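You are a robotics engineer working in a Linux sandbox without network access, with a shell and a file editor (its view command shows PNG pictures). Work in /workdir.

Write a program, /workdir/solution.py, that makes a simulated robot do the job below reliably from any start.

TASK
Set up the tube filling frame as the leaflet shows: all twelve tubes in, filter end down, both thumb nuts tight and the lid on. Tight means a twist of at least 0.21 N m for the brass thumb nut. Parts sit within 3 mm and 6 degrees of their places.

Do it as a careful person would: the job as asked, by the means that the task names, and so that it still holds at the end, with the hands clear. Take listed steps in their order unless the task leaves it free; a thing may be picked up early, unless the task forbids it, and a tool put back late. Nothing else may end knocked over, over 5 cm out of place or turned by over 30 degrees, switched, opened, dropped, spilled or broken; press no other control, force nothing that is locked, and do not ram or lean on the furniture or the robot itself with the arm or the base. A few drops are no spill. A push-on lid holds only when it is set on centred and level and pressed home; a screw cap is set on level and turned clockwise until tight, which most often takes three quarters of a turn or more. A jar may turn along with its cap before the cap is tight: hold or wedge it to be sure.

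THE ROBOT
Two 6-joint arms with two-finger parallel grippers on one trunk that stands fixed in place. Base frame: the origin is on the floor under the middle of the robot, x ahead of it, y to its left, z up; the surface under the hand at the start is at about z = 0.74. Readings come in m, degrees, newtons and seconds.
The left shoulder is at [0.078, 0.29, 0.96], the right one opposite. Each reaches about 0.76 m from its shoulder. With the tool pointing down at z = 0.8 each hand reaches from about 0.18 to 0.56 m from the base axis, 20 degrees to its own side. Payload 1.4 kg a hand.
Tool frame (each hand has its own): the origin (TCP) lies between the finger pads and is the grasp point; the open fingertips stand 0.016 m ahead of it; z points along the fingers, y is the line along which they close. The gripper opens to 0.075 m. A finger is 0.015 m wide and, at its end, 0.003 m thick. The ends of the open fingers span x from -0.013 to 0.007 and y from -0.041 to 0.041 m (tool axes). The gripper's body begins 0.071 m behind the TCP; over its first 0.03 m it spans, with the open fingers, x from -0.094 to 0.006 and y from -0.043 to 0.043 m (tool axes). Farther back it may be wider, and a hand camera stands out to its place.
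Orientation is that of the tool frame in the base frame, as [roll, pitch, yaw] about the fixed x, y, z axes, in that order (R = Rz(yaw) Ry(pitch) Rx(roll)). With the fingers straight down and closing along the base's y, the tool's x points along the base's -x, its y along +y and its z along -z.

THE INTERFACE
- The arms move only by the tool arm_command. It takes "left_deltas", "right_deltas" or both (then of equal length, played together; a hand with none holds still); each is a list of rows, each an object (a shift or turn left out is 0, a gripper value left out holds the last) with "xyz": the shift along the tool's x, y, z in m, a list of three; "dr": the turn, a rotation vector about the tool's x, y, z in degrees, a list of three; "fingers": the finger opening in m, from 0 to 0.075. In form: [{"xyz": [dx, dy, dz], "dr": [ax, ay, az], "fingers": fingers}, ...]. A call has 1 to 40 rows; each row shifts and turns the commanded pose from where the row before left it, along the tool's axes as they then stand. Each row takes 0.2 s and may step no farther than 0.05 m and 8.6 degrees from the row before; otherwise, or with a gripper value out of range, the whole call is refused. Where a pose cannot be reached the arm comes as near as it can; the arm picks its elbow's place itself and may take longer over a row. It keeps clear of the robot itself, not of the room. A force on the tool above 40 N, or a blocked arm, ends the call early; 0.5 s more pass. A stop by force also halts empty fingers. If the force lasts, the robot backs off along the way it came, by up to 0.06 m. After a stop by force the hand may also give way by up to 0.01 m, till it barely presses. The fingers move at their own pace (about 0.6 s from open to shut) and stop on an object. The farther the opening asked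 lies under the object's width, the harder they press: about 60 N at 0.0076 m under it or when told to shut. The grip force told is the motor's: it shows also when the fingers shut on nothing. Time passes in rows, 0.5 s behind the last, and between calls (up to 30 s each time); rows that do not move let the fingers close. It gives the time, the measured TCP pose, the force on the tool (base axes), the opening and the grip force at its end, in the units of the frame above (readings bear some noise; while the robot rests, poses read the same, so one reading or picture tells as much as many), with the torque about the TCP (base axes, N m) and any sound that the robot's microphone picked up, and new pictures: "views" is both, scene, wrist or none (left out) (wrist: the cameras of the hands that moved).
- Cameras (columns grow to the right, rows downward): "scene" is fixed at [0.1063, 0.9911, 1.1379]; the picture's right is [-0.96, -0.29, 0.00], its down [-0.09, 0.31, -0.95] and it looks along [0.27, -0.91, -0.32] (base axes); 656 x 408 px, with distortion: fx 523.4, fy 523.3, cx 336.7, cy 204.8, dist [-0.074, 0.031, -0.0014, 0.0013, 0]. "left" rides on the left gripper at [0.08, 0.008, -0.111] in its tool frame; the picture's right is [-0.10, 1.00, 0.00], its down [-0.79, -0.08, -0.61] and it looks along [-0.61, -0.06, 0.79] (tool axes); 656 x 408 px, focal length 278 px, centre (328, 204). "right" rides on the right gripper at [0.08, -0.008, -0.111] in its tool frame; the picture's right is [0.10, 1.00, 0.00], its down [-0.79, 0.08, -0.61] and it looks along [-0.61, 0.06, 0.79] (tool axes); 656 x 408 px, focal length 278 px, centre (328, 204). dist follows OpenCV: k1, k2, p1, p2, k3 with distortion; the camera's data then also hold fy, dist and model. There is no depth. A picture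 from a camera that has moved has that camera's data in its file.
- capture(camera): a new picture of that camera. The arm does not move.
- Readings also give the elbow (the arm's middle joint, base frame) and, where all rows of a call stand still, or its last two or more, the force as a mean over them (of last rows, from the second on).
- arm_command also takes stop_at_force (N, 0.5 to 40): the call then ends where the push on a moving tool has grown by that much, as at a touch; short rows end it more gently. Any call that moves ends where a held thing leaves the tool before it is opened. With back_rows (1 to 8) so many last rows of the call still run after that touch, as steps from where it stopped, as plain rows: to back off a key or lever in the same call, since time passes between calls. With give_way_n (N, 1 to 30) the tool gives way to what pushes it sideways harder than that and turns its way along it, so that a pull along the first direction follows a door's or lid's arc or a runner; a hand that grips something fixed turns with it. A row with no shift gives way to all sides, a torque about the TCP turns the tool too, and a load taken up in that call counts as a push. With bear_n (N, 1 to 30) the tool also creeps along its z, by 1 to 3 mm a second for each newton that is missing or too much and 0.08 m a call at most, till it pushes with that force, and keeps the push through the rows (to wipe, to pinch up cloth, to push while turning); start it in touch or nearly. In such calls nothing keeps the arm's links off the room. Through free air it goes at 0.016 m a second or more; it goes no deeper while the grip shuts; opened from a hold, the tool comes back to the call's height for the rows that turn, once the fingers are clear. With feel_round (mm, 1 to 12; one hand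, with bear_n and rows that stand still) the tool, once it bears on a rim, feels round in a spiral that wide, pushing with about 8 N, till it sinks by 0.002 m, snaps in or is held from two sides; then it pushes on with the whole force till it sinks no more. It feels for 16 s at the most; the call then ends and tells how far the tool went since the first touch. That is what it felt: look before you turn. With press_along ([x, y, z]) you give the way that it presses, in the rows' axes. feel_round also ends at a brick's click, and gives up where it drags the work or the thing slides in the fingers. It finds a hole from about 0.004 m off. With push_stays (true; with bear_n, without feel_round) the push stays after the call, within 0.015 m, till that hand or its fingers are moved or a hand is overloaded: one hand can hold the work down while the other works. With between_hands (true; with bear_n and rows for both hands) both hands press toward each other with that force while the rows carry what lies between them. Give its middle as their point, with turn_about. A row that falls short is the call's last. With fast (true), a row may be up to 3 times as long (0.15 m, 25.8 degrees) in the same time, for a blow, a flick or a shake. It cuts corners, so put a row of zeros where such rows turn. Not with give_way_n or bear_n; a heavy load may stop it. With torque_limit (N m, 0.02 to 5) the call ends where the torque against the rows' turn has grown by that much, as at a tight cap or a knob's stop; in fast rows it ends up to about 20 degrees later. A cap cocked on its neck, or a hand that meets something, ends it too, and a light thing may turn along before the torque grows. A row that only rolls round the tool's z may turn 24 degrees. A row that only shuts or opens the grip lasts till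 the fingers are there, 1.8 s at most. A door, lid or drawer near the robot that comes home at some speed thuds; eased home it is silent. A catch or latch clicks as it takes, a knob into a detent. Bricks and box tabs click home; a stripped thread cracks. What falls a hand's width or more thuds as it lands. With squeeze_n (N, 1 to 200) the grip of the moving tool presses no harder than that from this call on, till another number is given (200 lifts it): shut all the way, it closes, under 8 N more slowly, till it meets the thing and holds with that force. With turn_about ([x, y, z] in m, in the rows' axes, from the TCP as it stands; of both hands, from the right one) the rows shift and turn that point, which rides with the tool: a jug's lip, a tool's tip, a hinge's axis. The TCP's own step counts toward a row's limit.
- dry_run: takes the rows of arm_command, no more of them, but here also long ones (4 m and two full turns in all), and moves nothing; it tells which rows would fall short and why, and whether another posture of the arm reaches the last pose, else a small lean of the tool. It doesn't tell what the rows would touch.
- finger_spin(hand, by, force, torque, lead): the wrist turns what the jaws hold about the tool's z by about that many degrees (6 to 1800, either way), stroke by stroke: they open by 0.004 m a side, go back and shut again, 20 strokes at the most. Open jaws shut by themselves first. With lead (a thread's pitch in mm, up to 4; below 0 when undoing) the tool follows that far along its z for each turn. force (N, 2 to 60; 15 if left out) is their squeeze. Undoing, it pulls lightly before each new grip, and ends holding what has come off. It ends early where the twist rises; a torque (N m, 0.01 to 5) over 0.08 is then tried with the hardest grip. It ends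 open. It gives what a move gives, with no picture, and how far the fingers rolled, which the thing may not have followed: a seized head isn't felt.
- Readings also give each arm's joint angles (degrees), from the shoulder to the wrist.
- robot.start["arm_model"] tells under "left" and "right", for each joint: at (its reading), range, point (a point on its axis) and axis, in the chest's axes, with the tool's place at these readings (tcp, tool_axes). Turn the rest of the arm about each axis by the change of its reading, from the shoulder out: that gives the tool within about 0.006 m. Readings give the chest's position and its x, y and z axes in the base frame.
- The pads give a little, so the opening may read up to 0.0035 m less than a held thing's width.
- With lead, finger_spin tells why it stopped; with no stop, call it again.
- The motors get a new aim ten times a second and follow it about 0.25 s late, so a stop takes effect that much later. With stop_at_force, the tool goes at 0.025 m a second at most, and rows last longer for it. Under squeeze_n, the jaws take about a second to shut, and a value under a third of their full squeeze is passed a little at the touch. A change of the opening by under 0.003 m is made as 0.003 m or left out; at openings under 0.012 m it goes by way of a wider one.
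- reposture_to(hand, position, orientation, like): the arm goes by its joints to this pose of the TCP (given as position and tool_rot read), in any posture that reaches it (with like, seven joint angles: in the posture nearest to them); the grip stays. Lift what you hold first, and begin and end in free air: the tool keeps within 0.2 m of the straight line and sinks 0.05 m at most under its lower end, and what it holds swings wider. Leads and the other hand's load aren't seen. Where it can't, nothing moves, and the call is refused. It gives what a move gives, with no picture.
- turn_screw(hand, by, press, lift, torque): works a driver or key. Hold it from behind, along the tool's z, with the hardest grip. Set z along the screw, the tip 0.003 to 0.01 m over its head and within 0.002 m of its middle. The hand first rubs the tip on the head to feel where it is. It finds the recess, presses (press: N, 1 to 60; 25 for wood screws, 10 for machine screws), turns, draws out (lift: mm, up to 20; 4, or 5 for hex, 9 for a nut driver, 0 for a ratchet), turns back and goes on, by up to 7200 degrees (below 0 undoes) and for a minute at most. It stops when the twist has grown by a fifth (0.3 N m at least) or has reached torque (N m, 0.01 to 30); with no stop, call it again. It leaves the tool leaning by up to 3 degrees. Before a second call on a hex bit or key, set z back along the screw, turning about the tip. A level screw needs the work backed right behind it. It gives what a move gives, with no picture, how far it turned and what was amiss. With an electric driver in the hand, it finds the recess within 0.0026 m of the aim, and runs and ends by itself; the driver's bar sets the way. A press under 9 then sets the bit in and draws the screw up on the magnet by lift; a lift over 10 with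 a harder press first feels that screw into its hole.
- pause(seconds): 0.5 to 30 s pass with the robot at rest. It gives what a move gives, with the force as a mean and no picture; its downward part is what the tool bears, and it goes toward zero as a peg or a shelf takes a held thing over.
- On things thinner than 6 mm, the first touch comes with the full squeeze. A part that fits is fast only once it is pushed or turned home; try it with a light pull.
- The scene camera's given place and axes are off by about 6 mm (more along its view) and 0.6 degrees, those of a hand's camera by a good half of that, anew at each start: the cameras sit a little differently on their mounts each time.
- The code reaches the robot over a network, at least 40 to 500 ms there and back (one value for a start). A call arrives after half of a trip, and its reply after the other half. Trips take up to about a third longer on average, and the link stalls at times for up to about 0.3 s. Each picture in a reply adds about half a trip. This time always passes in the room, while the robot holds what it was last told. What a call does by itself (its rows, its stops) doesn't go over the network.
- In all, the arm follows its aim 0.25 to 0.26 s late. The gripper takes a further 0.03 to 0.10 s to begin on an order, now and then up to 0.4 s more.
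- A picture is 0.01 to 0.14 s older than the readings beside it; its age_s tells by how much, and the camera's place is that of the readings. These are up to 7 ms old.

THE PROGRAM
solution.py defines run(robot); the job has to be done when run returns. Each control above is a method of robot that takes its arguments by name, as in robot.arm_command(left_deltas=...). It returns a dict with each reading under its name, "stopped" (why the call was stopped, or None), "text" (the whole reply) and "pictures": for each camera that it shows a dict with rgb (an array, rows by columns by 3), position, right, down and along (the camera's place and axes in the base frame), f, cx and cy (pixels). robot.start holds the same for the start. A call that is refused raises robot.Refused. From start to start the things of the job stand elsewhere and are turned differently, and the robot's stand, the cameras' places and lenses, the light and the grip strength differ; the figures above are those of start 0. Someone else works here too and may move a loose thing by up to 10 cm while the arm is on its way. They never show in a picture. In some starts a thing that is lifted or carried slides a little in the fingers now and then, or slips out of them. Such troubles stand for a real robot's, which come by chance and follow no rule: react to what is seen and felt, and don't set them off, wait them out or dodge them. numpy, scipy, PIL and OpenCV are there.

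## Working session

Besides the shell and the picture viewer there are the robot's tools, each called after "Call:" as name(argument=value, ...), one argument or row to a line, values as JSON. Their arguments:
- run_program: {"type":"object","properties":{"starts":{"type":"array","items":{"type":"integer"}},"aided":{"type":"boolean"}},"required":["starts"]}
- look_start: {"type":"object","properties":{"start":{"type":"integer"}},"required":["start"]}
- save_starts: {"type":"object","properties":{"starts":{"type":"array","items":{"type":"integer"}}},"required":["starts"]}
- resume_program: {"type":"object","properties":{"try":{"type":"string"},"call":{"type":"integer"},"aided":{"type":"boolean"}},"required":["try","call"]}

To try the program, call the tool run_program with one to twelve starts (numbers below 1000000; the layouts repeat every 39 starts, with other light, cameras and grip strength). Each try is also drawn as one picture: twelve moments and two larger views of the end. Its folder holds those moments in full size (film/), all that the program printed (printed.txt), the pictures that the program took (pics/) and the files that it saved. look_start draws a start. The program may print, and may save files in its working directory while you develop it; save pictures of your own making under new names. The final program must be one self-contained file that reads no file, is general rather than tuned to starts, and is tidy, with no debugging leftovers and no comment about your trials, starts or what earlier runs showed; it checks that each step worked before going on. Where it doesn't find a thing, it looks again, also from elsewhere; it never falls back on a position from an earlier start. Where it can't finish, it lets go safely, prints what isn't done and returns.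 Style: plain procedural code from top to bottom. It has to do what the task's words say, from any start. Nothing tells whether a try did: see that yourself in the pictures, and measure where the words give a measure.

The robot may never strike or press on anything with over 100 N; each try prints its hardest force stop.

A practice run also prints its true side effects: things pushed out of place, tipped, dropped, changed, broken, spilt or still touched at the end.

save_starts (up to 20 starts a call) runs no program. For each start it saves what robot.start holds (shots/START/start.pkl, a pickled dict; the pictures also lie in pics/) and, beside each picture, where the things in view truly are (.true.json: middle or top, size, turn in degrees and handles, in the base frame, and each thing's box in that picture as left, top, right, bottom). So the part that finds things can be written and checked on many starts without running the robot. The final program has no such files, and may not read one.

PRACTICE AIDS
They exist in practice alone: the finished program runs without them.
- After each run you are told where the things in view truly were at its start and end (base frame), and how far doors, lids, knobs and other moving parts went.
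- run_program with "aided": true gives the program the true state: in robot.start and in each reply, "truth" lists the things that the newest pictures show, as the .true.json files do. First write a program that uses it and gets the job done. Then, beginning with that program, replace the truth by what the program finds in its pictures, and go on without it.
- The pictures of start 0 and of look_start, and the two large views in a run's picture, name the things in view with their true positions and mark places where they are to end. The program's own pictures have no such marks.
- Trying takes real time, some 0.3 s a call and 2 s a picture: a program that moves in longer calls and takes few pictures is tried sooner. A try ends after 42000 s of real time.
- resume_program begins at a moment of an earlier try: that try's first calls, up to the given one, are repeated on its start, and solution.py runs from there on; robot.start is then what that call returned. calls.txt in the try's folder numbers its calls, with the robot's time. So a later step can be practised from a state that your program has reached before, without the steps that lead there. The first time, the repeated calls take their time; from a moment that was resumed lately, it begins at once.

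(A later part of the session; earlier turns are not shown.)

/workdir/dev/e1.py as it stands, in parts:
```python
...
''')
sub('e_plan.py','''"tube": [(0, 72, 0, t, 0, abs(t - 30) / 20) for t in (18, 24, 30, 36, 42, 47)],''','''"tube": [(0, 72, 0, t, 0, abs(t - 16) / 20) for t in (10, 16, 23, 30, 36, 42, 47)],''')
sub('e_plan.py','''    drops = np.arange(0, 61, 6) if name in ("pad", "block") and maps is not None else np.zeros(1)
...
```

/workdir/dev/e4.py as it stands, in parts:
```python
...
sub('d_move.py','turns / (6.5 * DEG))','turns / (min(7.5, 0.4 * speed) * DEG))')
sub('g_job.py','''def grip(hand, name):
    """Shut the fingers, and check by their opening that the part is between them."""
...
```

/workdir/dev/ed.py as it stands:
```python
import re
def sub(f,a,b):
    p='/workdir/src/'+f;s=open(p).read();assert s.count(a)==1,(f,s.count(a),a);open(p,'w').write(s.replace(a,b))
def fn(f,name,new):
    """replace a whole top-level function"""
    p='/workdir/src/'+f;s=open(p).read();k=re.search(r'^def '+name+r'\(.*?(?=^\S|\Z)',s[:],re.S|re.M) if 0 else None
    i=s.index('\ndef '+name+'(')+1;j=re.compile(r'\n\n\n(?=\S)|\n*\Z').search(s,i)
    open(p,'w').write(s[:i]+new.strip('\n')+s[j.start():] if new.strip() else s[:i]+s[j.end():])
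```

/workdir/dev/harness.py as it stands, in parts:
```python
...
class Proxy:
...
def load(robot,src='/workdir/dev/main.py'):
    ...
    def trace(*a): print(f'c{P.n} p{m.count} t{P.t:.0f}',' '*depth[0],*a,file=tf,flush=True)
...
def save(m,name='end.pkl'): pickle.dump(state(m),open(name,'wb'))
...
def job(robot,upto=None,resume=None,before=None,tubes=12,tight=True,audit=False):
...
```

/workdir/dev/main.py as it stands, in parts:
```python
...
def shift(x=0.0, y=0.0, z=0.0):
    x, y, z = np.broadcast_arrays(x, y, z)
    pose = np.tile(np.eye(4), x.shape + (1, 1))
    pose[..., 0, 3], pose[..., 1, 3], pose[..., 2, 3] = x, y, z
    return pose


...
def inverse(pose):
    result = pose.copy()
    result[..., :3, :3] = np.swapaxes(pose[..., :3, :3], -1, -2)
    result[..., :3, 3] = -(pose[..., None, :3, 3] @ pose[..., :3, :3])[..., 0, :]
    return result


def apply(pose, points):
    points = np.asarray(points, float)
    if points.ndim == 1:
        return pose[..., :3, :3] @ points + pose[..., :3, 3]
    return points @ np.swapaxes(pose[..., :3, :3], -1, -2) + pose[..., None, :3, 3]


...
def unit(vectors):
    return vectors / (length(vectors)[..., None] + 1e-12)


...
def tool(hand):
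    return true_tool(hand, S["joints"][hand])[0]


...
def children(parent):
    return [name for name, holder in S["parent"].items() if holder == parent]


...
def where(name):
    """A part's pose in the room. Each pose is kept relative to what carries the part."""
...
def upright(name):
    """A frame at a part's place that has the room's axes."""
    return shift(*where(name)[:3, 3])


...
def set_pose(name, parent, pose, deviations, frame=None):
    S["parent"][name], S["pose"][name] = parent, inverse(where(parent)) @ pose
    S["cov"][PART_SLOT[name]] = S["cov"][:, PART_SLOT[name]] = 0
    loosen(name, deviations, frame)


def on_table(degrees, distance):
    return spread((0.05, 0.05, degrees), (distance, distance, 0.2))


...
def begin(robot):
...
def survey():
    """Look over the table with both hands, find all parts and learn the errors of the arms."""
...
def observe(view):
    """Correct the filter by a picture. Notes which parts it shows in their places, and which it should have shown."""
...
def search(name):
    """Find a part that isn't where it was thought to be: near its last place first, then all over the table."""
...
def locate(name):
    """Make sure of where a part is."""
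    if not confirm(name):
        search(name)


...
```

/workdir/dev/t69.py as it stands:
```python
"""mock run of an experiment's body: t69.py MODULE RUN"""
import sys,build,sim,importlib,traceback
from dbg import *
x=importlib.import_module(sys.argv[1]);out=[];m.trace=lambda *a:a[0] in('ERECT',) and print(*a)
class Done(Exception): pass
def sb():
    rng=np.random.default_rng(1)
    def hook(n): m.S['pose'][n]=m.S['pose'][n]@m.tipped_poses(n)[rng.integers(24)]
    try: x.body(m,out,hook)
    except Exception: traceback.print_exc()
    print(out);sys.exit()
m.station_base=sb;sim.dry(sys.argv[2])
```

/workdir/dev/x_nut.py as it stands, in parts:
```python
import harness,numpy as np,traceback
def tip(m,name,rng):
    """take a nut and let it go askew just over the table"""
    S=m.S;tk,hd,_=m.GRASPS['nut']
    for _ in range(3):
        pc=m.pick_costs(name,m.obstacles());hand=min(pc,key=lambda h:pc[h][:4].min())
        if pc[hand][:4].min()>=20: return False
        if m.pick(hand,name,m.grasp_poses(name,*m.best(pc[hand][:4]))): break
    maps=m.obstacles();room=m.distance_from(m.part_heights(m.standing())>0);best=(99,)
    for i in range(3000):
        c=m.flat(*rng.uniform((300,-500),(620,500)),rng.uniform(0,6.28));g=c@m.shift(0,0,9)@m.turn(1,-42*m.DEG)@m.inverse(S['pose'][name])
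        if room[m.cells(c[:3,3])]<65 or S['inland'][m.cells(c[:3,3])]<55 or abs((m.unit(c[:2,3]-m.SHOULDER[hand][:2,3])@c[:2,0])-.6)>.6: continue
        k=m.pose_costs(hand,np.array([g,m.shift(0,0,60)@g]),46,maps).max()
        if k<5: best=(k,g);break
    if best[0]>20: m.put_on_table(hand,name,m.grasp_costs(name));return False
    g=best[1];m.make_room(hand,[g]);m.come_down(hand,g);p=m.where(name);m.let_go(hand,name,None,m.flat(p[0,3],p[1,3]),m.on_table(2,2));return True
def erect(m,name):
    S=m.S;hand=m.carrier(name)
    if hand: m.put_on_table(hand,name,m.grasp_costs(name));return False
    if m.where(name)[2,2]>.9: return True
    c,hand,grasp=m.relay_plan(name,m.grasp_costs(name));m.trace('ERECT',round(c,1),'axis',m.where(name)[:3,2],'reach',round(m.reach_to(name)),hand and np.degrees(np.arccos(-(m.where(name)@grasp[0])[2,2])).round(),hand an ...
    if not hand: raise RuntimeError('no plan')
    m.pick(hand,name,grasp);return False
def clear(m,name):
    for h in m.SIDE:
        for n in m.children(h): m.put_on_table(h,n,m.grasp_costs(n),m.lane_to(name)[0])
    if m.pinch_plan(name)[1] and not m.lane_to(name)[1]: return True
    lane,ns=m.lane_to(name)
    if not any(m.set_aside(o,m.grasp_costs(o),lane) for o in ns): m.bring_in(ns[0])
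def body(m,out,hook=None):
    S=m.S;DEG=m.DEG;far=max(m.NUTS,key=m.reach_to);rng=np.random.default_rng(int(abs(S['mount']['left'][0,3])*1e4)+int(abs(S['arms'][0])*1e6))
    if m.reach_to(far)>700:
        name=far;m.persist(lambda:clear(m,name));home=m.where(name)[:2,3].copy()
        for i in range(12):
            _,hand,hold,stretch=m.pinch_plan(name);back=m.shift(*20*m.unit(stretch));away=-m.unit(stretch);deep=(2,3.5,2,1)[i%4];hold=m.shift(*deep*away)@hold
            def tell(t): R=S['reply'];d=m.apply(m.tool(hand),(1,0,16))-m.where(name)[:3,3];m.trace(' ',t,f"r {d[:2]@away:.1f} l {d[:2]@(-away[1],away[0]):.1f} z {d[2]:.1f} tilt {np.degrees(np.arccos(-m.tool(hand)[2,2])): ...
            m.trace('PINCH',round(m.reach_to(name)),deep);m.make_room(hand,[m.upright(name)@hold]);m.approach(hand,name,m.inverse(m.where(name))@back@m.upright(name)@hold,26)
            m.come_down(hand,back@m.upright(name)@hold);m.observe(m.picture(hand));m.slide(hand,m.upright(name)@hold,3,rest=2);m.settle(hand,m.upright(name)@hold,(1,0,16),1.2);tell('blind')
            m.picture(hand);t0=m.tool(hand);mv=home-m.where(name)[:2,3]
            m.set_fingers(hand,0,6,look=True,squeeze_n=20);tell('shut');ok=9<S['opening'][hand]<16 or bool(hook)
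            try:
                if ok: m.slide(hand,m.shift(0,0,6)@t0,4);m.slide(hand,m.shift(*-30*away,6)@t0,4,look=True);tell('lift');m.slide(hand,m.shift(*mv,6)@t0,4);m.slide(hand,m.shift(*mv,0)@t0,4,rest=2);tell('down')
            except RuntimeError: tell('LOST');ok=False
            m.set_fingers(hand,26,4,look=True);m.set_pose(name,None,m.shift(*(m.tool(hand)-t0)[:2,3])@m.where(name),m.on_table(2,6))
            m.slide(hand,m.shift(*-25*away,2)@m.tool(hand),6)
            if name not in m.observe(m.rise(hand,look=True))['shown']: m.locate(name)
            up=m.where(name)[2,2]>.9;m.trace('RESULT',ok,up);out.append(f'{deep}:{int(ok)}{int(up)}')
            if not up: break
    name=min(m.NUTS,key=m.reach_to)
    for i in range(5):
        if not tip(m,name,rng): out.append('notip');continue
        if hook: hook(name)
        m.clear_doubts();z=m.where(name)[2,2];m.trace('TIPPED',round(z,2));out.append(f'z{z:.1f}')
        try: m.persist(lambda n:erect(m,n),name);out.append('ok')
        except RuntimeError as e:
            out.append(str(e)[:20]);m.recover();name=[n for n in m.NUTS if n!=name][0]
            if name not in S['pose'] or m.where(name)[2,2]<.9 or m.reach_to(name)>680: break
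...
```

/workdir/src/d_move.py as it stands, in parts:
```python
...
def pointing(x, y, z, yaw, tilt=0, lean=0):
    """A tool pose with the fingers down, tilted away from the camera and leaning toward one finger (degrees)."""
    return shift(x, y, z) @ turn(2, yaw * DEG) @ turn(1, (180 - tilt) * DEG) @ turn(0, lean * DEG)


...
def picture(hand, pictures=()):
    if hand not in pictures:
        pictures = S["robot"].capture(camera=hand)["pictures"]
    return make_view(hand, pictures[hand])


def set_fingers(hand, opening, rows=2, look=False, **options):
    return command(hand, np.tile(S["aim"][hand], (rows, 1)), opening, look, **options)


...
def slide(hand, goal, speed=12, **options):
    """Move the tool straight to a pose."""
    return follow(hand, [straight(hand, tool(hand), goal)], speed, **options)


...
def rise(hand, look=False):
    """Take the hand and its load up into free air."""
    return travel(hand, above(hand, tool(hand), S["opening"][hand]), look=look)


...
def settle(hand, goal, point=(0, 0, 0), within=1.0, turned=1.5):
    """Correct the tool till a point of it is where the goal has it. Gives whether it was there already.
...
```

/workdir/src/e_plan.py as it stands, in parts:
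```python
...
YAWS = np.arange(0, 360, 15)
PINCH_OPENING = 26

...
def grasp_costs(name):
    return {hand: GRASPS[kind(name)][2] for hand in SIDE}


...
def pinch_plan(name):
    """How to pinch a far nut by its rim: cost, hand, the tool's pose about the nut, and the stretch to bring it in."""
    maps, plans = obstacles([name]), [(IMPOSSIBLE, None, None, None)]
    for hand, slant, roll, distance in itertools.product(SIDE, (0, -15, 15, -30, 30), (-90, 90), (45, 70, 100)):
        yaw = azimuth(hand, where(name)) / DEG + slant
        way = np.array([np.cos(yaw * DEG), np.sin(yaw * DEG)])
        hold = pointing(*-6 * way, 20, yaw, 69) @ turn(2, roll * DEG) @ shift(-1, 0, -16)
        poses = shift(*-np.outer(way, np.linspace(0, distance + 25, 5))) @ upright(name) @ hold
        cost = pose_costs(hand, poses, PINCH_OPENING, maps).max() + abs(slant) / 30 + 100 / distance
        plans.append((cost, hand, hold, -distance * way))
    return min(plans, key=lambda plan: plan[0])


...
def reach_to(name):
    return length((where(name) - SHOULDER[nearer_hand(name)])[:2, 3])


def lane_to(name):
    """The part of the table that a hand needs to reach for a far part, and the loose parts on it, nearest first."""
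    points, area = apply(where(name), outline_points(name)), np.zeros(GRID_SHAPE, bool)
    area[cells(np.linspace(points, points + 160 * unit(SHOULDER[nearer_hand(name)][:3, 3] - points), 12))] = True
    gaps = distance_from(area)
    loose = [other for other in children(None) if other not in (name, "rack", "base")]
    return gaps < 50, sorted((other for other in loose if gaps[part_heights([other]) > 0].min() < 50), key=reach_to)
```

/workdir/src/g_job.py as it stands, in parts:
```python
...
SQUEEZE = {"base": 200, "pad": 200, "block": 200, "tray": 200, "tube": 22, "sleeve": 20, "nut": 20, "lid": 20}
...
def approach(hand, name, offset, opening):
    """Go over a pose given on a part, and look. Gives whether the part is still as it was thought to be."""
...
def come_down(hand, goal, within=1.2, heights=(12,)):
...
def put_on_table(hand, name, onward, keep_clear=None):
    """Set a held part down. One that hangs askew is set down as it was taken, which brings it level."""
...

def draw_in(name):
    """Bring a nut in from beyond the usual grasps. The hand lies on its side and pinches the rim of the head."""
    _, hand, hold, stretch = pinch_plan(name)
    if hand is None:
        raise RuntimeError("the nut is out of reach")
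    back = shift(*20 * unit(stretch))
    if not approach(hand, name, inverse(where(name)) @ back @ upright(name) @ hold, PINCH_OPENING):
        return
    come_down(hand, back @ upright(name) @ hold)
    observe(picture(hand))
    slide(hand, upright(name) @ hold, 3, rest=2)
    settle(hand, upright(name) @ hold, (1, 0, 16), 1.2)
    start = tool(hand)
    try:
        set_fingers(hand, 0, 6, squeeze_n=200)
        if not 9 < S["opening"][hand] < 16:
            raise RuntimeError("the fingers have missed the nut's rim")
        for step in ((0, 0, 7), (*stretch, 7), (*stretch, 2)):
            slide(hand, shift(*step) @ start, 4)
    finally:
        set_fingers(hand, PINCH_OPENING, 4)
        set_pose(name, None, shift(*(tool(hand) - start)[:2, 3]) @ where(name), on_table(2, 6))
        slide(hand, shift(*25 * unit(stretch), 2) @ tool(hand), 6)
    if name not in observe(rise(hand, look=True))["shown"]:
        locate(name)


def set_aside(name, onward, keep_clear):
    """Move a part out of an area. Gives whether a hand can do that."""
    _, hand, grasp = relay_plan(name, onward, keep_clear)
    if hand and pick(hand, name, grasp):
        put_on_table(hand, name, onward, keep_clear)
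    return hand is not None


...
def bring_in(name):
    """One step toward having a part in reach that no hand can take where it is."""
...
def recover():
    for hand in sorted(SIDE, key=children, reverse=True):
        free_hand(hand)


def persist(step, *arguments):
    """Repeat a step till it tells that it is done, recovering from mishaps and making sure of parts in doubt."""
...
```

```bash
cd /workdir/dev; export PYTHONPATH=.:$PYTHONPATH; grep -n "def set_fingers" -A14 ../src/*.py | cut -d- -f3- ; python3 - <<'E'
import ed
ed.sub('e_plan.py','hold = pointing(*-6 * way, 20, yaw, 69)','hold = pointing(*-4 * way, 20, yaw, 69)')
ed.fn('g_job.py','draw_in','''def draw_in(name):
    """Bring a nut in from beyond the usual grasps. The hand lies on its side and pinches the rim of the head.

    The nut hangs askew in this pinch, so the fingers open by stages and let it settle between them.
    """
    _, hand, hold, stretch = pinch_plan(name)
    if hand is None:
        raise RuntimeError("the nut is out of reach")
    back = shift(*20 * unit(stretch))
    if not approach(hand, name, inverse(where(name)) @ back @ upright(name) @ hold, PINCH_OPENING):
        return
    come_down(hand, back @ upright(name) @ hold)
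    observe(picture(hand))
    slide(hand, upright(name) @ hold, 3, rest=2)
    settle(hand, upright(name) @ hold, (1, 0, 16), 1.2)
    start = tool(hand)
    try:
        set_fingers(hand, 0, 6, squeeze_n=SQUEEZE["nut"])
        if not 9 < S["opening"][hand] < 16:
            raise RuntimeError("the fingers have missed the nut's rim")
        for step in ((0, 0, 6), (*stretch, 6), (*stretch, -1)):
            slide(hand, shift(*step) @ start, 4)
        settle(hand, shift(*stretch) @ start, (1, 0, 16), 1.5)
    finally:
        for opening in (15.5, 19, PINCH_OPENING):
            set_fingers(hand, opening, 4)
        set_pose(name, None, shift(*(tool(hand) - start)[:2, 3]) @ where(name), on_table(2, 6))
        slide(hand, shift(*25 * unit(stretch), 0) @ tool(hand), 5)
    if name not in observe(rise(hand, look=True))["shown"]:
        locate(name)
''')
E
python3 -c "import build"; grep -n "def settle" -A22 ../src/d_move.py; grep -n "def slide" -A16 ../src/d_move.py;  grep -n "def creep" -A14 ../src/d_move.py
```

```text
../src/d_move.py:49:def set_fingers(hand, opening, rows=2, look=False, **options):
    return command(hand, np.tile(S["aim"][hand], (rows, 1)), opening, look, **options)


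def timed(hand, leg, speed):
    """One posture for each row of a leg, easing in and out."""
    poses = link_frames(hand, leg)[6]
    turns = np.arccos((((poses[1:, :3, :3] * poses[:-1, :3, :3]).sum((1, 2)) - 1) / 2).clip(-1, 1))
    gaps = np.maximum(length(np.diff(poses[:, :3, 3], axis=0)) / speed, turns / (min(7.5, 0.4 * speed) * DEG))
    gaps = np.maximum(gaps, abs(np.diff(leg, axis=0)).max(1) / (8 * DEG))
    progress = np.r_[0, np.cumsum(gaps + 1e-9)]
    for count in itertools.count(1):
        paces = np.minimum(1, np.minimum(np.arange(count) + 1, count - np.arange(count)) / 3)
        if paces.sum() >= progress[-1]:
            marks = np.cumsum(paces) / paces.sum() * progress[-1]
150:def settle(hand, goal, point=(0, 0, 0), within=1.0, turned=1.5):
151-    """Correct the tool till a point of it is where the goal has it. Gives whether it was there already.
152-
153-    The elbow comes to rest somewhere else after every move, so its share of the miss is only partly made up for.
154-    """
155-    for attempt in range(5):
156-        miss, scatter = apply(goal, point) - apply(tool(hand), point), ELBOW_SCATTER * levers(hand, point)[:, 2]
157-        weighted = np.linalg.solve(within ** 2 * np.diag([1, 1, 4]) + np.outer(scatter, scatter), miss)
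158-        if length(to_step(inverse(tool(hand)) @ goal)[:3]) > turned * DEG and attempt < 3:
159-            slide(hand, goal, 4, rest=2)
160-        elif miss @ weighted > 1:
161-            creep(hand, point, 0.9 * miss - 0.35 * scatter * (scatter @ weighted))
162-        else:
163-            return attempt == 0
164-    return False
165-
166-
167-def park(hand):
168-    goal = pointing(230, 440 * SIDE[hand], 270, 35 * SIDE[hand])
169-    if length(tool(hand)[:3, 3] - goal[:3, 3]) > 40:
170-        travel(hand, goal)
171-
172-
101:def slide(hand, goal, speed=12, **options):
102-    """Move the tool straight to a pose."""
103-    return follow(hand, [straight(hand, tool(hand), goal)], speed, **options)
104-
105-
106-def travel(hand, goal, opening=None, look=False):
107-    """Move the tool to a pose by a free way, slowly near things. The fingers change their opening only in free air."""
108-    legs = route(hand, goal, S["opening"][hand] if opening is None else max(opening, S["opening"][hand]))
109-    legs = [(leg, speed) for leg, speed in zip(legs, [24] + [30 if children(hand) else 42] * (len(legs) - 2) + [16])
110-            if abs(leg[-1] - leg[0]).max() > 0.02 * DEG]
111-    if opening is not None and abs(opening - S["opening"][hand]) > 2 and len(legs) > 1:
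112-        follow(hand, *zip(legs.pop(0)), rest=0)
113-    if not legs:
114-        return set_fingers(hand, opening, look=look)
115-    view = follow(hand, *zip(*legs), True, rest=2, fingers=opening, look=look)
116-    learn_bias(hand)
117-    return view
139:def creep(hand, point, miss):
140-    """Shift a point of the tool a little in free air, sparing the sticky wrist joints."""
141-    if S["reply"][hand + "_contact_force"][2] > 10:
142-        raise RuntimeError(f"the {hand} hand has met something")
143-    arm = levers(hand, point)[:, :3]
144-    change = np.pad(np.linalg.solve(arm.T @ arm + 25 ** 2 * np.eye(3), arm.T @ miss), (0, 3))
145-    if abs(change).max() > 15 * DEG:
146-        raise RuntimeError(f"the {hand} hand is far from its aim")
147-    drive(hand, S["joints"][hand] + np.linspace(0, change, 2 + int(length(miss) / 4)), rest=0)
148-
149-
150-def settle(hand, goal, point=(0, 0, 0), within=1.0, turned=1.5):
151-    """Correct the tool till a point of it is where the goal has it. Gives whether it was there already.
152-
153-    The elbow comes to rest somewhere else after every move, so its share of the miss is only partly made up for.
```

```bash
cd /workdir/dev; export PYTHONPATH=.:$PYTHONPATH; python3 - <<'E'
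import ed
ed.sub('g_job.py','''        for step in ((0, 0, 6), (*stretch, 6), (*stretch, -1)):
            slide(hand, shift(*step) @ start, 4)
        settle(hand, shift(*stretch) @ start, (1, 0, 16), 1.5)
''','''        for step in ((0, 0, 6), (*stretch, 6), (*stretch, -1.5)):
            slide(hand, shift(*step) @ start, 4, rest=2)
''')
s=open('x_nut.py').read()
s=s.replace("deep=(2,3.5,2,1)[i%4]","deep=0").replace("for i in range(12):","for i in range(16):")
s=s.replace("m.slide(hand,m.shift(*mv,0)@t0,4,rest=2)","m.slide(hand,m.shift(*mv,-1.5)@t0,4,rest=2,look=True)")
s=s.replace("m.set_fingers(hand,26,4,look=True);","[(m.set_fingers(hand,o,4,look=True),tell('opn')) for o in (15.5,19,26)];").replace("m.shift(*-25*away,2)@m.tool(hand),6)","m.shift(*-25*away,0)@m.tool(hand),5)")
s=s.replace("out.append(f'{deep}:{int(ok)}{int(up)}')","out.append(f'{int(ok)}{int(up)}')").replace("    name=min(m.NUTS,key=m.reach_to)\n    for i in range(5):","    name=min(m.NUTS,key=m.reach_to)\n    for i in range(0):")
open('x_nut.py','w').write(s)
E
python3 -c "import build"; timeout 550 python3 t69.py x_nut 042_start254 2>&1 | tail
```

```text
['11', '11', '11', '11', '11', '11', '11', '11', '11', '11', '11', '11', '11', '11', '11', '11']
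```

Call:
run_program(
  starts=[605,644,683],
)

```text
start 605: the program ran to its end; ended at 582 s after 268 calls; force stops 0; side effects: none; picture: runs/044_start605/film.png
truly, at the start (base frame, m): filling frame base middle [0.613, 0.108, 0.816], turned -174.0 degrees; red rubber pad middle [0.657, 0.412, 0.744], turned 106.0 degrees; white tube block middle [0.547, 0.213, 0.755], turned 179.0 degrees; cork-tipped tube middle [0.464, 0.492, 0.796], turned -76.0 degrees; cork-tipped tube middle [0.472, 0.461, 0.796], turned -76.0 degrees; cork-tipped tube middle [0.48, 0.43, 0.796], turned -76.0 degrees; cork-tipped tube middle [0.488, 0.399, 0.796], turned -76.0 degrees; cork-tipped tube middle [0.496, 0.368, 0.796], turned -76.0 degrees; cork-tipped tube middle [0.504, 0.337, 0.796], turned -76.0 degrees; cork-tipped tube middle [0.429, 0.484, 0.796], turned -76.0 degrees; cork-tipped tube middle [0.437, 0.453, 0.796], turned -76.0 degrees; cork-tipped tube middle [0.445, 0.422, 0.796], turned -76.0 degrees; cork-tipped tube middle [0.453, 0.391, 0.796], turned -76.0 degrees; cork-tipped tube middle [0.461, 0.36, 0.796], turned -76.0 degrees; cork-tipped tube middle [0.469, 0.329, 0.796], turned -76.0 degrees; black sleeve middle [0.419, 0.071, 0.775], turned -29.0 degrees
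truly, at the end (base frame, m): filling frame base middle [0.613, 0.108, 0.816], turned -174.0 degrees; red rubber pad middle [0.657, 0.412, 0.744], turned 106.0 degrees; white tube block middle [0.547, 0.213, 0.755], turned 179.0 degrees; cork-tipped tube middle [0.464, 0.492, 0.796], turned -76.0 degrees; cork-tipped tube middle [0.472, 0.461, 0.796], turned -76.0 degrees; cork-tipped tube middle [0.48, 0.43, 0.796], turned -76.0 degrees; cork-tipped tube middle [0.488, 0.399, 0.796], turned -76.0 degrees; cork-tipped tube middle [0.496, 0.368, 0.796], turned -76.0 degrees; cork-tipped tube middle [0.504, 0.337, 0.796], turned -76.0 degrees; cork-tipped tube middle [0.429, 0.484, 0.796], turned -76.0 degrees; cork-tipped tube middle [0.437, 0.453, 0.796], turned -76.0 degrees; cork-tipped tube middle [0.445, 0.422, 0.796], turned -76.0 degrees; cork-tipped tube middle [0.453, 0.391, 0.796], turned -76.0 degrees; cork-tipped tube middle [0.461, 0.36, 0.796], turned -76.0 degrees; cork-tipped tube middle [0.469, 0.329, 0.796], turned -76.0 degrees; black sleeve middle [0.419, 0.071, 0.775], turned -29.0 degrees
11 11 11 11 11 11 11 11 11 11 11 10

start 644: the program ran to its end; ended at 516 s after 255 calls; force stops 0; side effects: none; picture: runs/044_start644/film.png
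truly, at the start (base frame, m): filling frame base middle [0.613, 0.108, 0.816], turned -174.0 degrees; red rubber pad middle [0.657, 0.412, 0.744], turned 106.0 degrees; white tube block middle [0.547, 0.213, 0.755], turned 179.0 degrees; cork-tipped tube middle [0.464, 0.492, 0.796], turned -76.0 degrees; cork-tipped tube middle [0.472, 0.461, 0.796], turned -76.0 degrees; cork-tipped tube middle [0.48, 0.43, 0.796], turned -76.0 degrees; cork-tipped tube middle [0.488, 0.399, 0.796], turned -76.0 degrees; cork-tipped tube middle [0.496, 0.368, 0.796], turned -76.0 degrees; cork-tipped tube middle [0.504, 0.337, 0.796], turned -76.0 degrees; cork-tipped tube middle [0.429, 0.483, 0.796], turned -76.0 degrees; cork-tipped tube middle [0.437, 0.452, 0.796], turned -76.0 degrees; cork-tipped tube middle [0.445, 0.421, 0.796], turned -76.0 degrees; cork-tipped tube middle [0.453, 0.39, 0.796], turned -76.0 degrees; cork-tipped tube middle [0.461, 0.359, 0.796], turned -76.0 degrees; cork-tipped tube middle [0.469, 0.328, 0.796], turned -76.0 degrees; black sleeve middle [0.419, 0.071, 0.775], turned -29.0 degrees
truly, at the end (base frame, m): filling frame base middle [0.613, 0.108, 0.816], turned -174.0 degrees; red rubber pad middle [0.657, 0.412, 0.744], turned 106.0 degrees; white tube block middle [0.547, 0.213, 0.755], turned 179.0 degrees; cork-tipped tube middle [0.464, 0.492, 0.796], turned -76.0 degrees; cork-tipped tube middle [0.472, 0.461, 0.796], turned -76.0 degrees; cork-tipped tube middle [0.48, 0.43, 0.796], turned -76.0 degrees; cork-tipped tube middle [0.488, 0.399, 0.796], turned -76.0 degrees; cork-tipped tube middle [0.496, 0.368, 0.796], turned -76.0 degrees; cork-tipped tube middle [0.504, 0.337, 0.796], turned -76.0 degrees; cork-tipped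 tube middle [0.429, 0.483, 0.796], turned -76.0 degrees; cork-tipped tube middle [0.437, 0.452, 0.796], turned -76.0 degrees; cork-tipped tube middle [0.445, 0.421, 0.796], turned -76.0 degrees; cork-tipped tube middle [0.453, 0.39, 0.796], turned -76.0 degrees; cork-tipped tube middle [0.461, 0.359, 0.796], turned -76.0 degrees; cork-tipped tube middle [0.469, 0.328, 0.796], turned -76.0 degrees; black sleeve middle [0.419, 0.071, 0.775], turned -29.0 degrees
11 11 11 11 11 11 11 11 11 11 10

start 683: the program ran to its end; ended at 318 s after 127 calls; force stops 0; side effects: none; picture: runs/044_start683/film.png
truly, at the start (base frame, m): filling frame base middle [0.613, 0.108, 0.816], turned -174.0 degrees; red rubber pad middle [0.657, 0.412, 0.744], turned 106.0 degrees; white tube block middle [0.547, 0.213, 0.755], turned 179.0 degrees; cork-tipped tube middle [0.464, 0.492, 0.796], turned -76.0 degrees; cork-tipped tube middle [0.472, 0.461, 0.796], turned -76.0 degrees; cork-tipped tube middle [0.48, 0.43, 0.796], turned -76.0 degrees; cork-tipped tube middle [0.488, 0.399, 0.796], turned -76.0 degrees; cork-tipped tube middle [0.496, 0.368, 0.796], turned -76.0 degrees; cork-tipped tube middle [0.504, 0.337, 0.796], turned -76.0 degrees; cork-tipped tube middle [0.429, 0.483, 0.796], turned -76.0 degrees; cork-tipped tube middle [0.437, 0.452, 0.796], turned -76.0 degrees; cork-tipped tube middle [0.445, 0.421, 0.796], turned -76.0 degrees; cork-tipped tube middle [0.453, 0.39, 0.796], turned -76.0 degrees; cork-tipped tube middle [0.461, 0.359, 0.796], turned -76.0 degrees; cork-tipped tube middle [0.469, 0.328, 0.796], turned -76.0 degrees; black sleeve middle [0.419, 0.071, 0.775], turned -29.0 degrees
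truly, at the end (base frame, m): filling frame base middle [0.613, 0.108, 0.816], turned -174.0 degrees; red rubber pad middle [0.657, 0.412, 0.744], turned 106.0 degrees; white tube block middle [0.547, 0.213, 0.755], turned 179.0 degrees; cork-tipped tube middle [0.464, 0.492, 0.796], turned -76.0 degrees; cork-tipped tube middle [0.472, 0.461, 0.796], turned -76.0 degrees; cork-tipped tube middle [0.48, 0.43, 0.796], turned -76.0 degrees; cork-tipped tube middle [0.488, 0.399, 0.796], turned -76.0 degrees; cork-tipped tube middle [0.496, 0.368, 0.796], turned -76.0 degrees; cork-tipped tube middle [0.504, 0.337, 0.796], turned -76.0 degrees; cork-tipped tube middle [0.429, 0.483, 0.796], turned -76.0 degrees; cork-tipped tube middle [0.437, 0.452, 0.796], turned -76.0 degrees; cork-tipped tube middle [0.445, 0.421, 0.796], turned -76.0 degrees; cork-tipped tube middle [0.453, 0.39, 0.796], turned -76.0 degrees; cork-tipped tube middle [0.461, 0.359, 0.796], turned -76.0 degrees; cork-tipped tube middle [0.469, 0.328, 0.796], turned -76.0 degrees; black sleeve middle [0.419, 0.071, 0.775], turned -29.0 degrees
11 10
```

```bash
cd /workdir/dev; export PYTHONPATH=.:$PYTHONPATH; for s in 605 644 683; do echo == $s; grep -E "PINCH|blind|shut|lift|down|opn|RESULT|LOST" ../runs/044_start$s/trace.txt | cut -c1-110 | tail -9; done; python3 - <<'E'
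import cv2,numpy as np,re
rows=[]
for s,k in ((605,-1),(644,-1),(683,-1),(683,-2)):
    L=[l for l in open(f'/workdir/runs/044_start{s}/trace.txt') if ' down ' in l][k];p=int(re.search(r' p(\d+)',L).group(1))
    rows.append(np.hstack([cv2.resize(cv2.imread(f'/workdir/runs/044_start{s}/snap/{n:03d}.png')[130:270,250:410],None,fx=1.5,fy=1.5,interpolation=cv2.INTER_CUBIC) for n in range(p-3,p+4)]))
cv2.imwrite('/workdir/v/m.png',np.vstack(rows))
E
```

```text
== 605
c248 p136 t545  PINCH 714 0
c256 p138 t558    blind r -4.6 l 0.4 z 18.4 tilt 69 open 25.9
c258 p140 t561    shut r -3.2 l -0.1 z 22.4 tilt 70 open 12.5
c260 p141 t566    lift r -34.5 l 0.1 z 25.2 tilt 69 open 11.8
c262 p142 t571    down r -2.8 l 0.0 z 23.1 tilt 70 open 11.8
c263 p143 t573    opn r -4.2 l -3.0 z 17.9 tilt 69 open 15.8
c264 p144 t574    opn r -4.1 l -3.4 z 16.7 tilt 69 open 19.0
c265 p145 t576    opn r -4.9 l -2.9 z 14.9 tilt 69 open 25.9
c268 p147 t581  RESULT True False
== 644
c235 p129 t484  PINCH 721 0
c243 p132 t495    blind r -4.1 l -0.3 z 18.4 tilt 69 open 25.7
c245 p134 t498    shut r -3.1 l -0.7 z 21.7 tilt 70 open 13.0
c247 p135 t502    lift r -33.3 l -0.5 z 25.3 tilt 70 open 11.8
c249 p136 t506    down r -3.9 l -4.7 z 23.5 tilt 70 open 11.8
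c250 p137 t508    opn r -3.8 l -4.5 z 21.0 tilt 70 open 16.1
c251 p138 t509    opn r -4.9 l -5.7 z 19.2 tilt 70 open 18.9
c252 p139 t511    opn r -5.1 l -6.1 z 18.8 tilt 70 open 26.0
c255 p141 t516  RESULT True False
== 683
c108 p41 t282  PINCH 718 0
c115 p44 t294    blind r -4.0 l 0.3 z 19.0 tilt 70 open 25.7
c117 p46 t298    shut r -1.6 l -1.0 z 24.2 tilt 71 open 11.8
c119 p47 t302    lift r -34.7 l 1.2 z 25.0 tilt 70 open 11.8
c121 p48 t307    down r -1.1 l -0.6 z 23.3 tilt 70 open 11.8
c122 p49 t309    opn r -1.6 l -0.8 z 21.1 tilt 70 open 15.8
c123 p50 t311    opn r -2.3 l -0.8 z 19.4 tilt 70 open 18.7
c124 p51 t312    opn r -3.1 l -1.0 z 16.8 tilt 69 open 25.7
c127 p53 t318  RESULT True False
```

View /workdir/v/m.png

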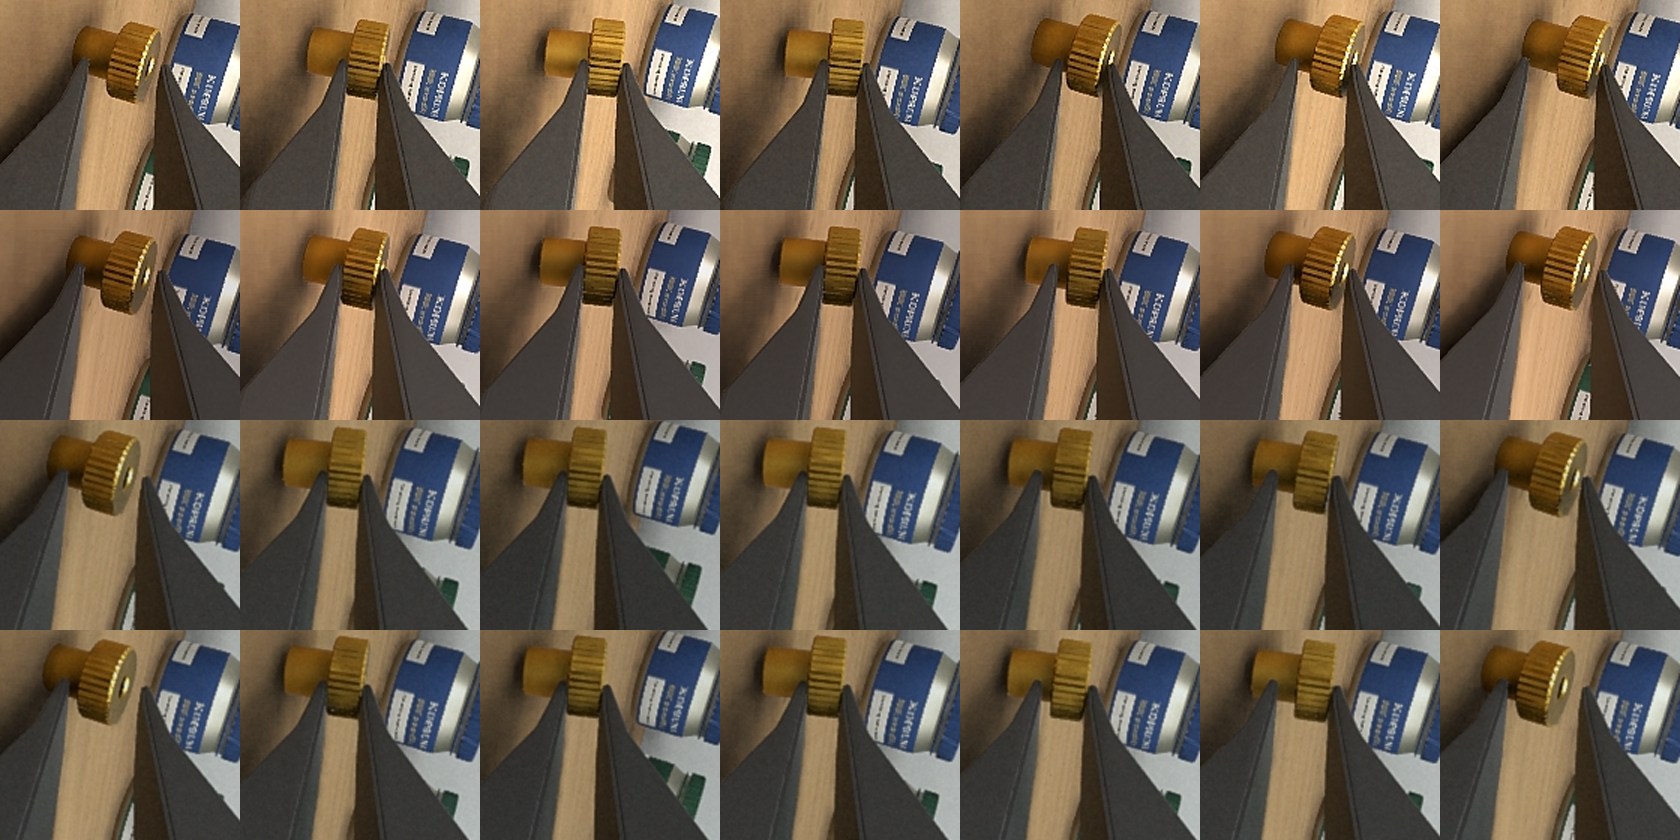

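```bash
cd /workdir/dev; export PYTHONPATH=.:$PYTHONPATH; python3 - <<'E'
import ed
ed.sub('e_plan.py','PINCH_OPENING = 26','PINCH_OPENING = 29')
ed.sub('e_plan.py','hold = pointing(*-4 * way, 20, yaw, 69)','hold = pointing(*-4 * way, 21.5, yaw, 69)')
ed.fn('g_job.py','draw_in','''def draw_in(name):
    """Bring a nut in from beyond the usual grasps. The hand lies on its side and pinches the rim of the head.

    The nut hangs askew in this pinch, so the fingers open by stages. They leave it with the head midway between them.
    """
    _, hand, hold, stretch = pinch_plan(name)
    if hand is None:
        raise RuntimeError("the nut is out of reach")
    back = shift(*25 * unit(stretch))
    if not approach(hand, name, inverse(where(name)) @ back @ upright(name) @ hold, PINCH_OPENING):
        return
    come_down(hand, back @ upright(name) @ hold)
    observe(picture(hand))
    start = upright(name) @ hold
    slide(hand, start, 3, rest=2)
    settle(hand, start, (1, 0, 16), 1.2)
    try:
        set_fingers(hand, 0, 6, squeeze_n=SQUEEZE["nut"])
        if not 9 < S["opening"][hand] < 16:
            raise RuntimeError("the fingers have missed the nut's rim")
        for step in ((0, 0, 5), (*stretch, 5), (*stretch, 1)):
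            slide(hand, shift(*step) @ start, 4, rest=2)
    finally:
        for opening in (16, PINCH_OPENING):
            set_fingers(hand, opening, 4)
        gone = (tool(hand) - start)[:2, 3]
        set_pose(name, None, shift(*gone) @ where(name), on_table(2, 6))
        settle(hand, shift(*gone + 3 * unit(stretch), 1) @ start, (1, 0, 16), 1.2)
        slide(hand, back @ shift(*gone, 2) @ start, 5)
    if name not in observe(rise(hand, look=True))["shown"]:
        locate(name)
''')
open('x_nut.py','w').write('''import harness,numpy as np,traceback
def clear(m,name):
    for h in m.SIDE:
        for n in m.children(h): m.put_on_table(h,n,m.grasp_costs(n),m.lane_to(name)[0])
    if m.pinch_plan(name)[1] and not m.lane_to(name)[1]: return True
    lane,ns=m.lane_to(name)
    if not any(m.set_aside(o,m.grasp_costs(o),lane) for o in ns): m.bring_in(ns[0])
def body(m,out,hook=None):
    S=m.S;name=max(m.NUTS,key=m.reach_to);m.persist(lambda:clear(m,name));home=m.where(name)[:2,3].copy();pp=m.pinch_plan;sl=m.slide;sf=m.set_fingers;st={}
    def plan(n):
        c,h,hold,s=pp(n);st.update(h=h,away=-m.unit(s),p=m.where(n)[:3,3].copy());return c,h,hold,m.unit(s)*(3 if m.reach_to(n)<700 else 8)
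    def tell(t): h=st['h'];a=st['away'];d=m.apply(m.tool(h),(1,0,16))-st['p'];m.trace(' ',t,f"r {d[:2]@a:.1f} l {d[:2]@(-a[1],a[0]):.1f} z {d[2]:.1f} open {S['opening'][h]:.1f}")
    def slide(*a,**k): r=sl(*a,**k);tell('sl');return r
    def fingers(h,o,*a,**k):
        if hook and o==0: o=12
        r=sf(h,o,*a,**dict(k,look=True));tell('fi');return r
    m.pinch_plan=plan;m.slide=slide;m.set_fingers=fingers
    for i in range(18):
        m.trace('PINCH',round(m.reach_to(name)))
        try: (sim_draw if 0 else m.draw_in)(name);ok=1
        except RuntimeError: ok=0;m.recover();m.locate(name)
        up=m.where(name)[2,2]>.9;m.trace('RESULT',ok,up);out.append(f'{ok}{int(up)}')
        if not up: break
def run(robot):
    m,P=harness.load(robot);m.begin(P);m.survey();m.S['surveyed']=1;out=[];m.print=lambda *a:m.trace('PRINT',' '.join(map(str,a))[:60])
    try: body(m,out)
    except RuntimeError as e: out.append(str(e))
    except Exception: print(traceback.format_exc()[-300:])
    harness.save(m);print(*out)
''')
E
python3 -c "import build"; timeout 550 python3 t69.py x_nut 042_start254 2>&1 | tail
```

```text
['11', '11', '11', '11', '11', '11', '11', '11', '11', '11', '11', '11', '11', '11', '11', '11', '11', '11']
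```

```bash
cd /workdir; ls runs | grep -E "^04[01]|^037" | sed 's/_start/ /' | awk '{a[$1]=a[$1]" "$2%39} END{for(k in a)print k,a[k]}'; cat dev/sm.py; df -h /workdir | tail -1; du -sh runs
```

```text
040  0 1 2 5 6 8 9 11 13 15 17 18
041  19 20 21 23 24 27 28 30 32 34 36 38
037  4 12 20 22 25 26 29 31 33 35 36 37
"""summary of a trace: per persist step calls, attempts, oddities"""
import sys,re
for run in sys.argv[1:]:
    out=[];cur=None
    for l in open(f'/workdir/runs/{run}/trace.txt'):
        w=l.split();t=' '.join(w[3:])
        if w[3]=='persist': out.append(f'\n{w[0]} {w[1]} '+t[8:].replace('advance ','')+':')
        elif not out: continue
        elif w[3]=='err' and prev in('see',) and 'after' in state: out.append('['+' '.join(t.split('side')[1].replace('top ','').split('F')[0].split())+' Fz'+t.split()[-1].strip(']')+']');state=''
        elif w[3]=='err' and state=='': state='after' if float(t.split('top')[1].split()[0])>0 else ''
        elif w[3]=='thread': state=''
        elif w[3]=='=' and 'grip' in t and last=='grip': out.append('g'+t.split('grip')[1].split()[0])
        elif w[3]=='RAISE': out.append(f'!{w[0]}{w[1]}({t[6:50]})')
        elif w[3] in('tow','put_on_table','search','locate','LOST'): out.append(w[3]+':'+''.join(w[4:7])[:12].split('{')[0].split('[')[0])
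        elif w[3]=='stroke': out.append('s')
        prev=w[3]
        if w[3] not in('=','!','see'): last=w[3]
    print(run,' '.join(out))
/dev/vda        252G   14G   68G  18% /
13G	runs
```

```bash
cd /workdir; cat > solution.py <<'E'
import sys;sys.path.insert(0,'/workdir/dev')
import harness,x_nut
def before(m,P):
    m.survey();m.done.append('survey');m.S['surveyed']=1
    if max(map(m.reach_to,m.NUTS))>700:
        out=[]
        try: x_nut.body(m,out)
        finally: print(*out)
        raise RuntimeError('experiment over')
def run(robot): harness.job(robot,before=before,audit=False)
E
```

```text
(no output)
```

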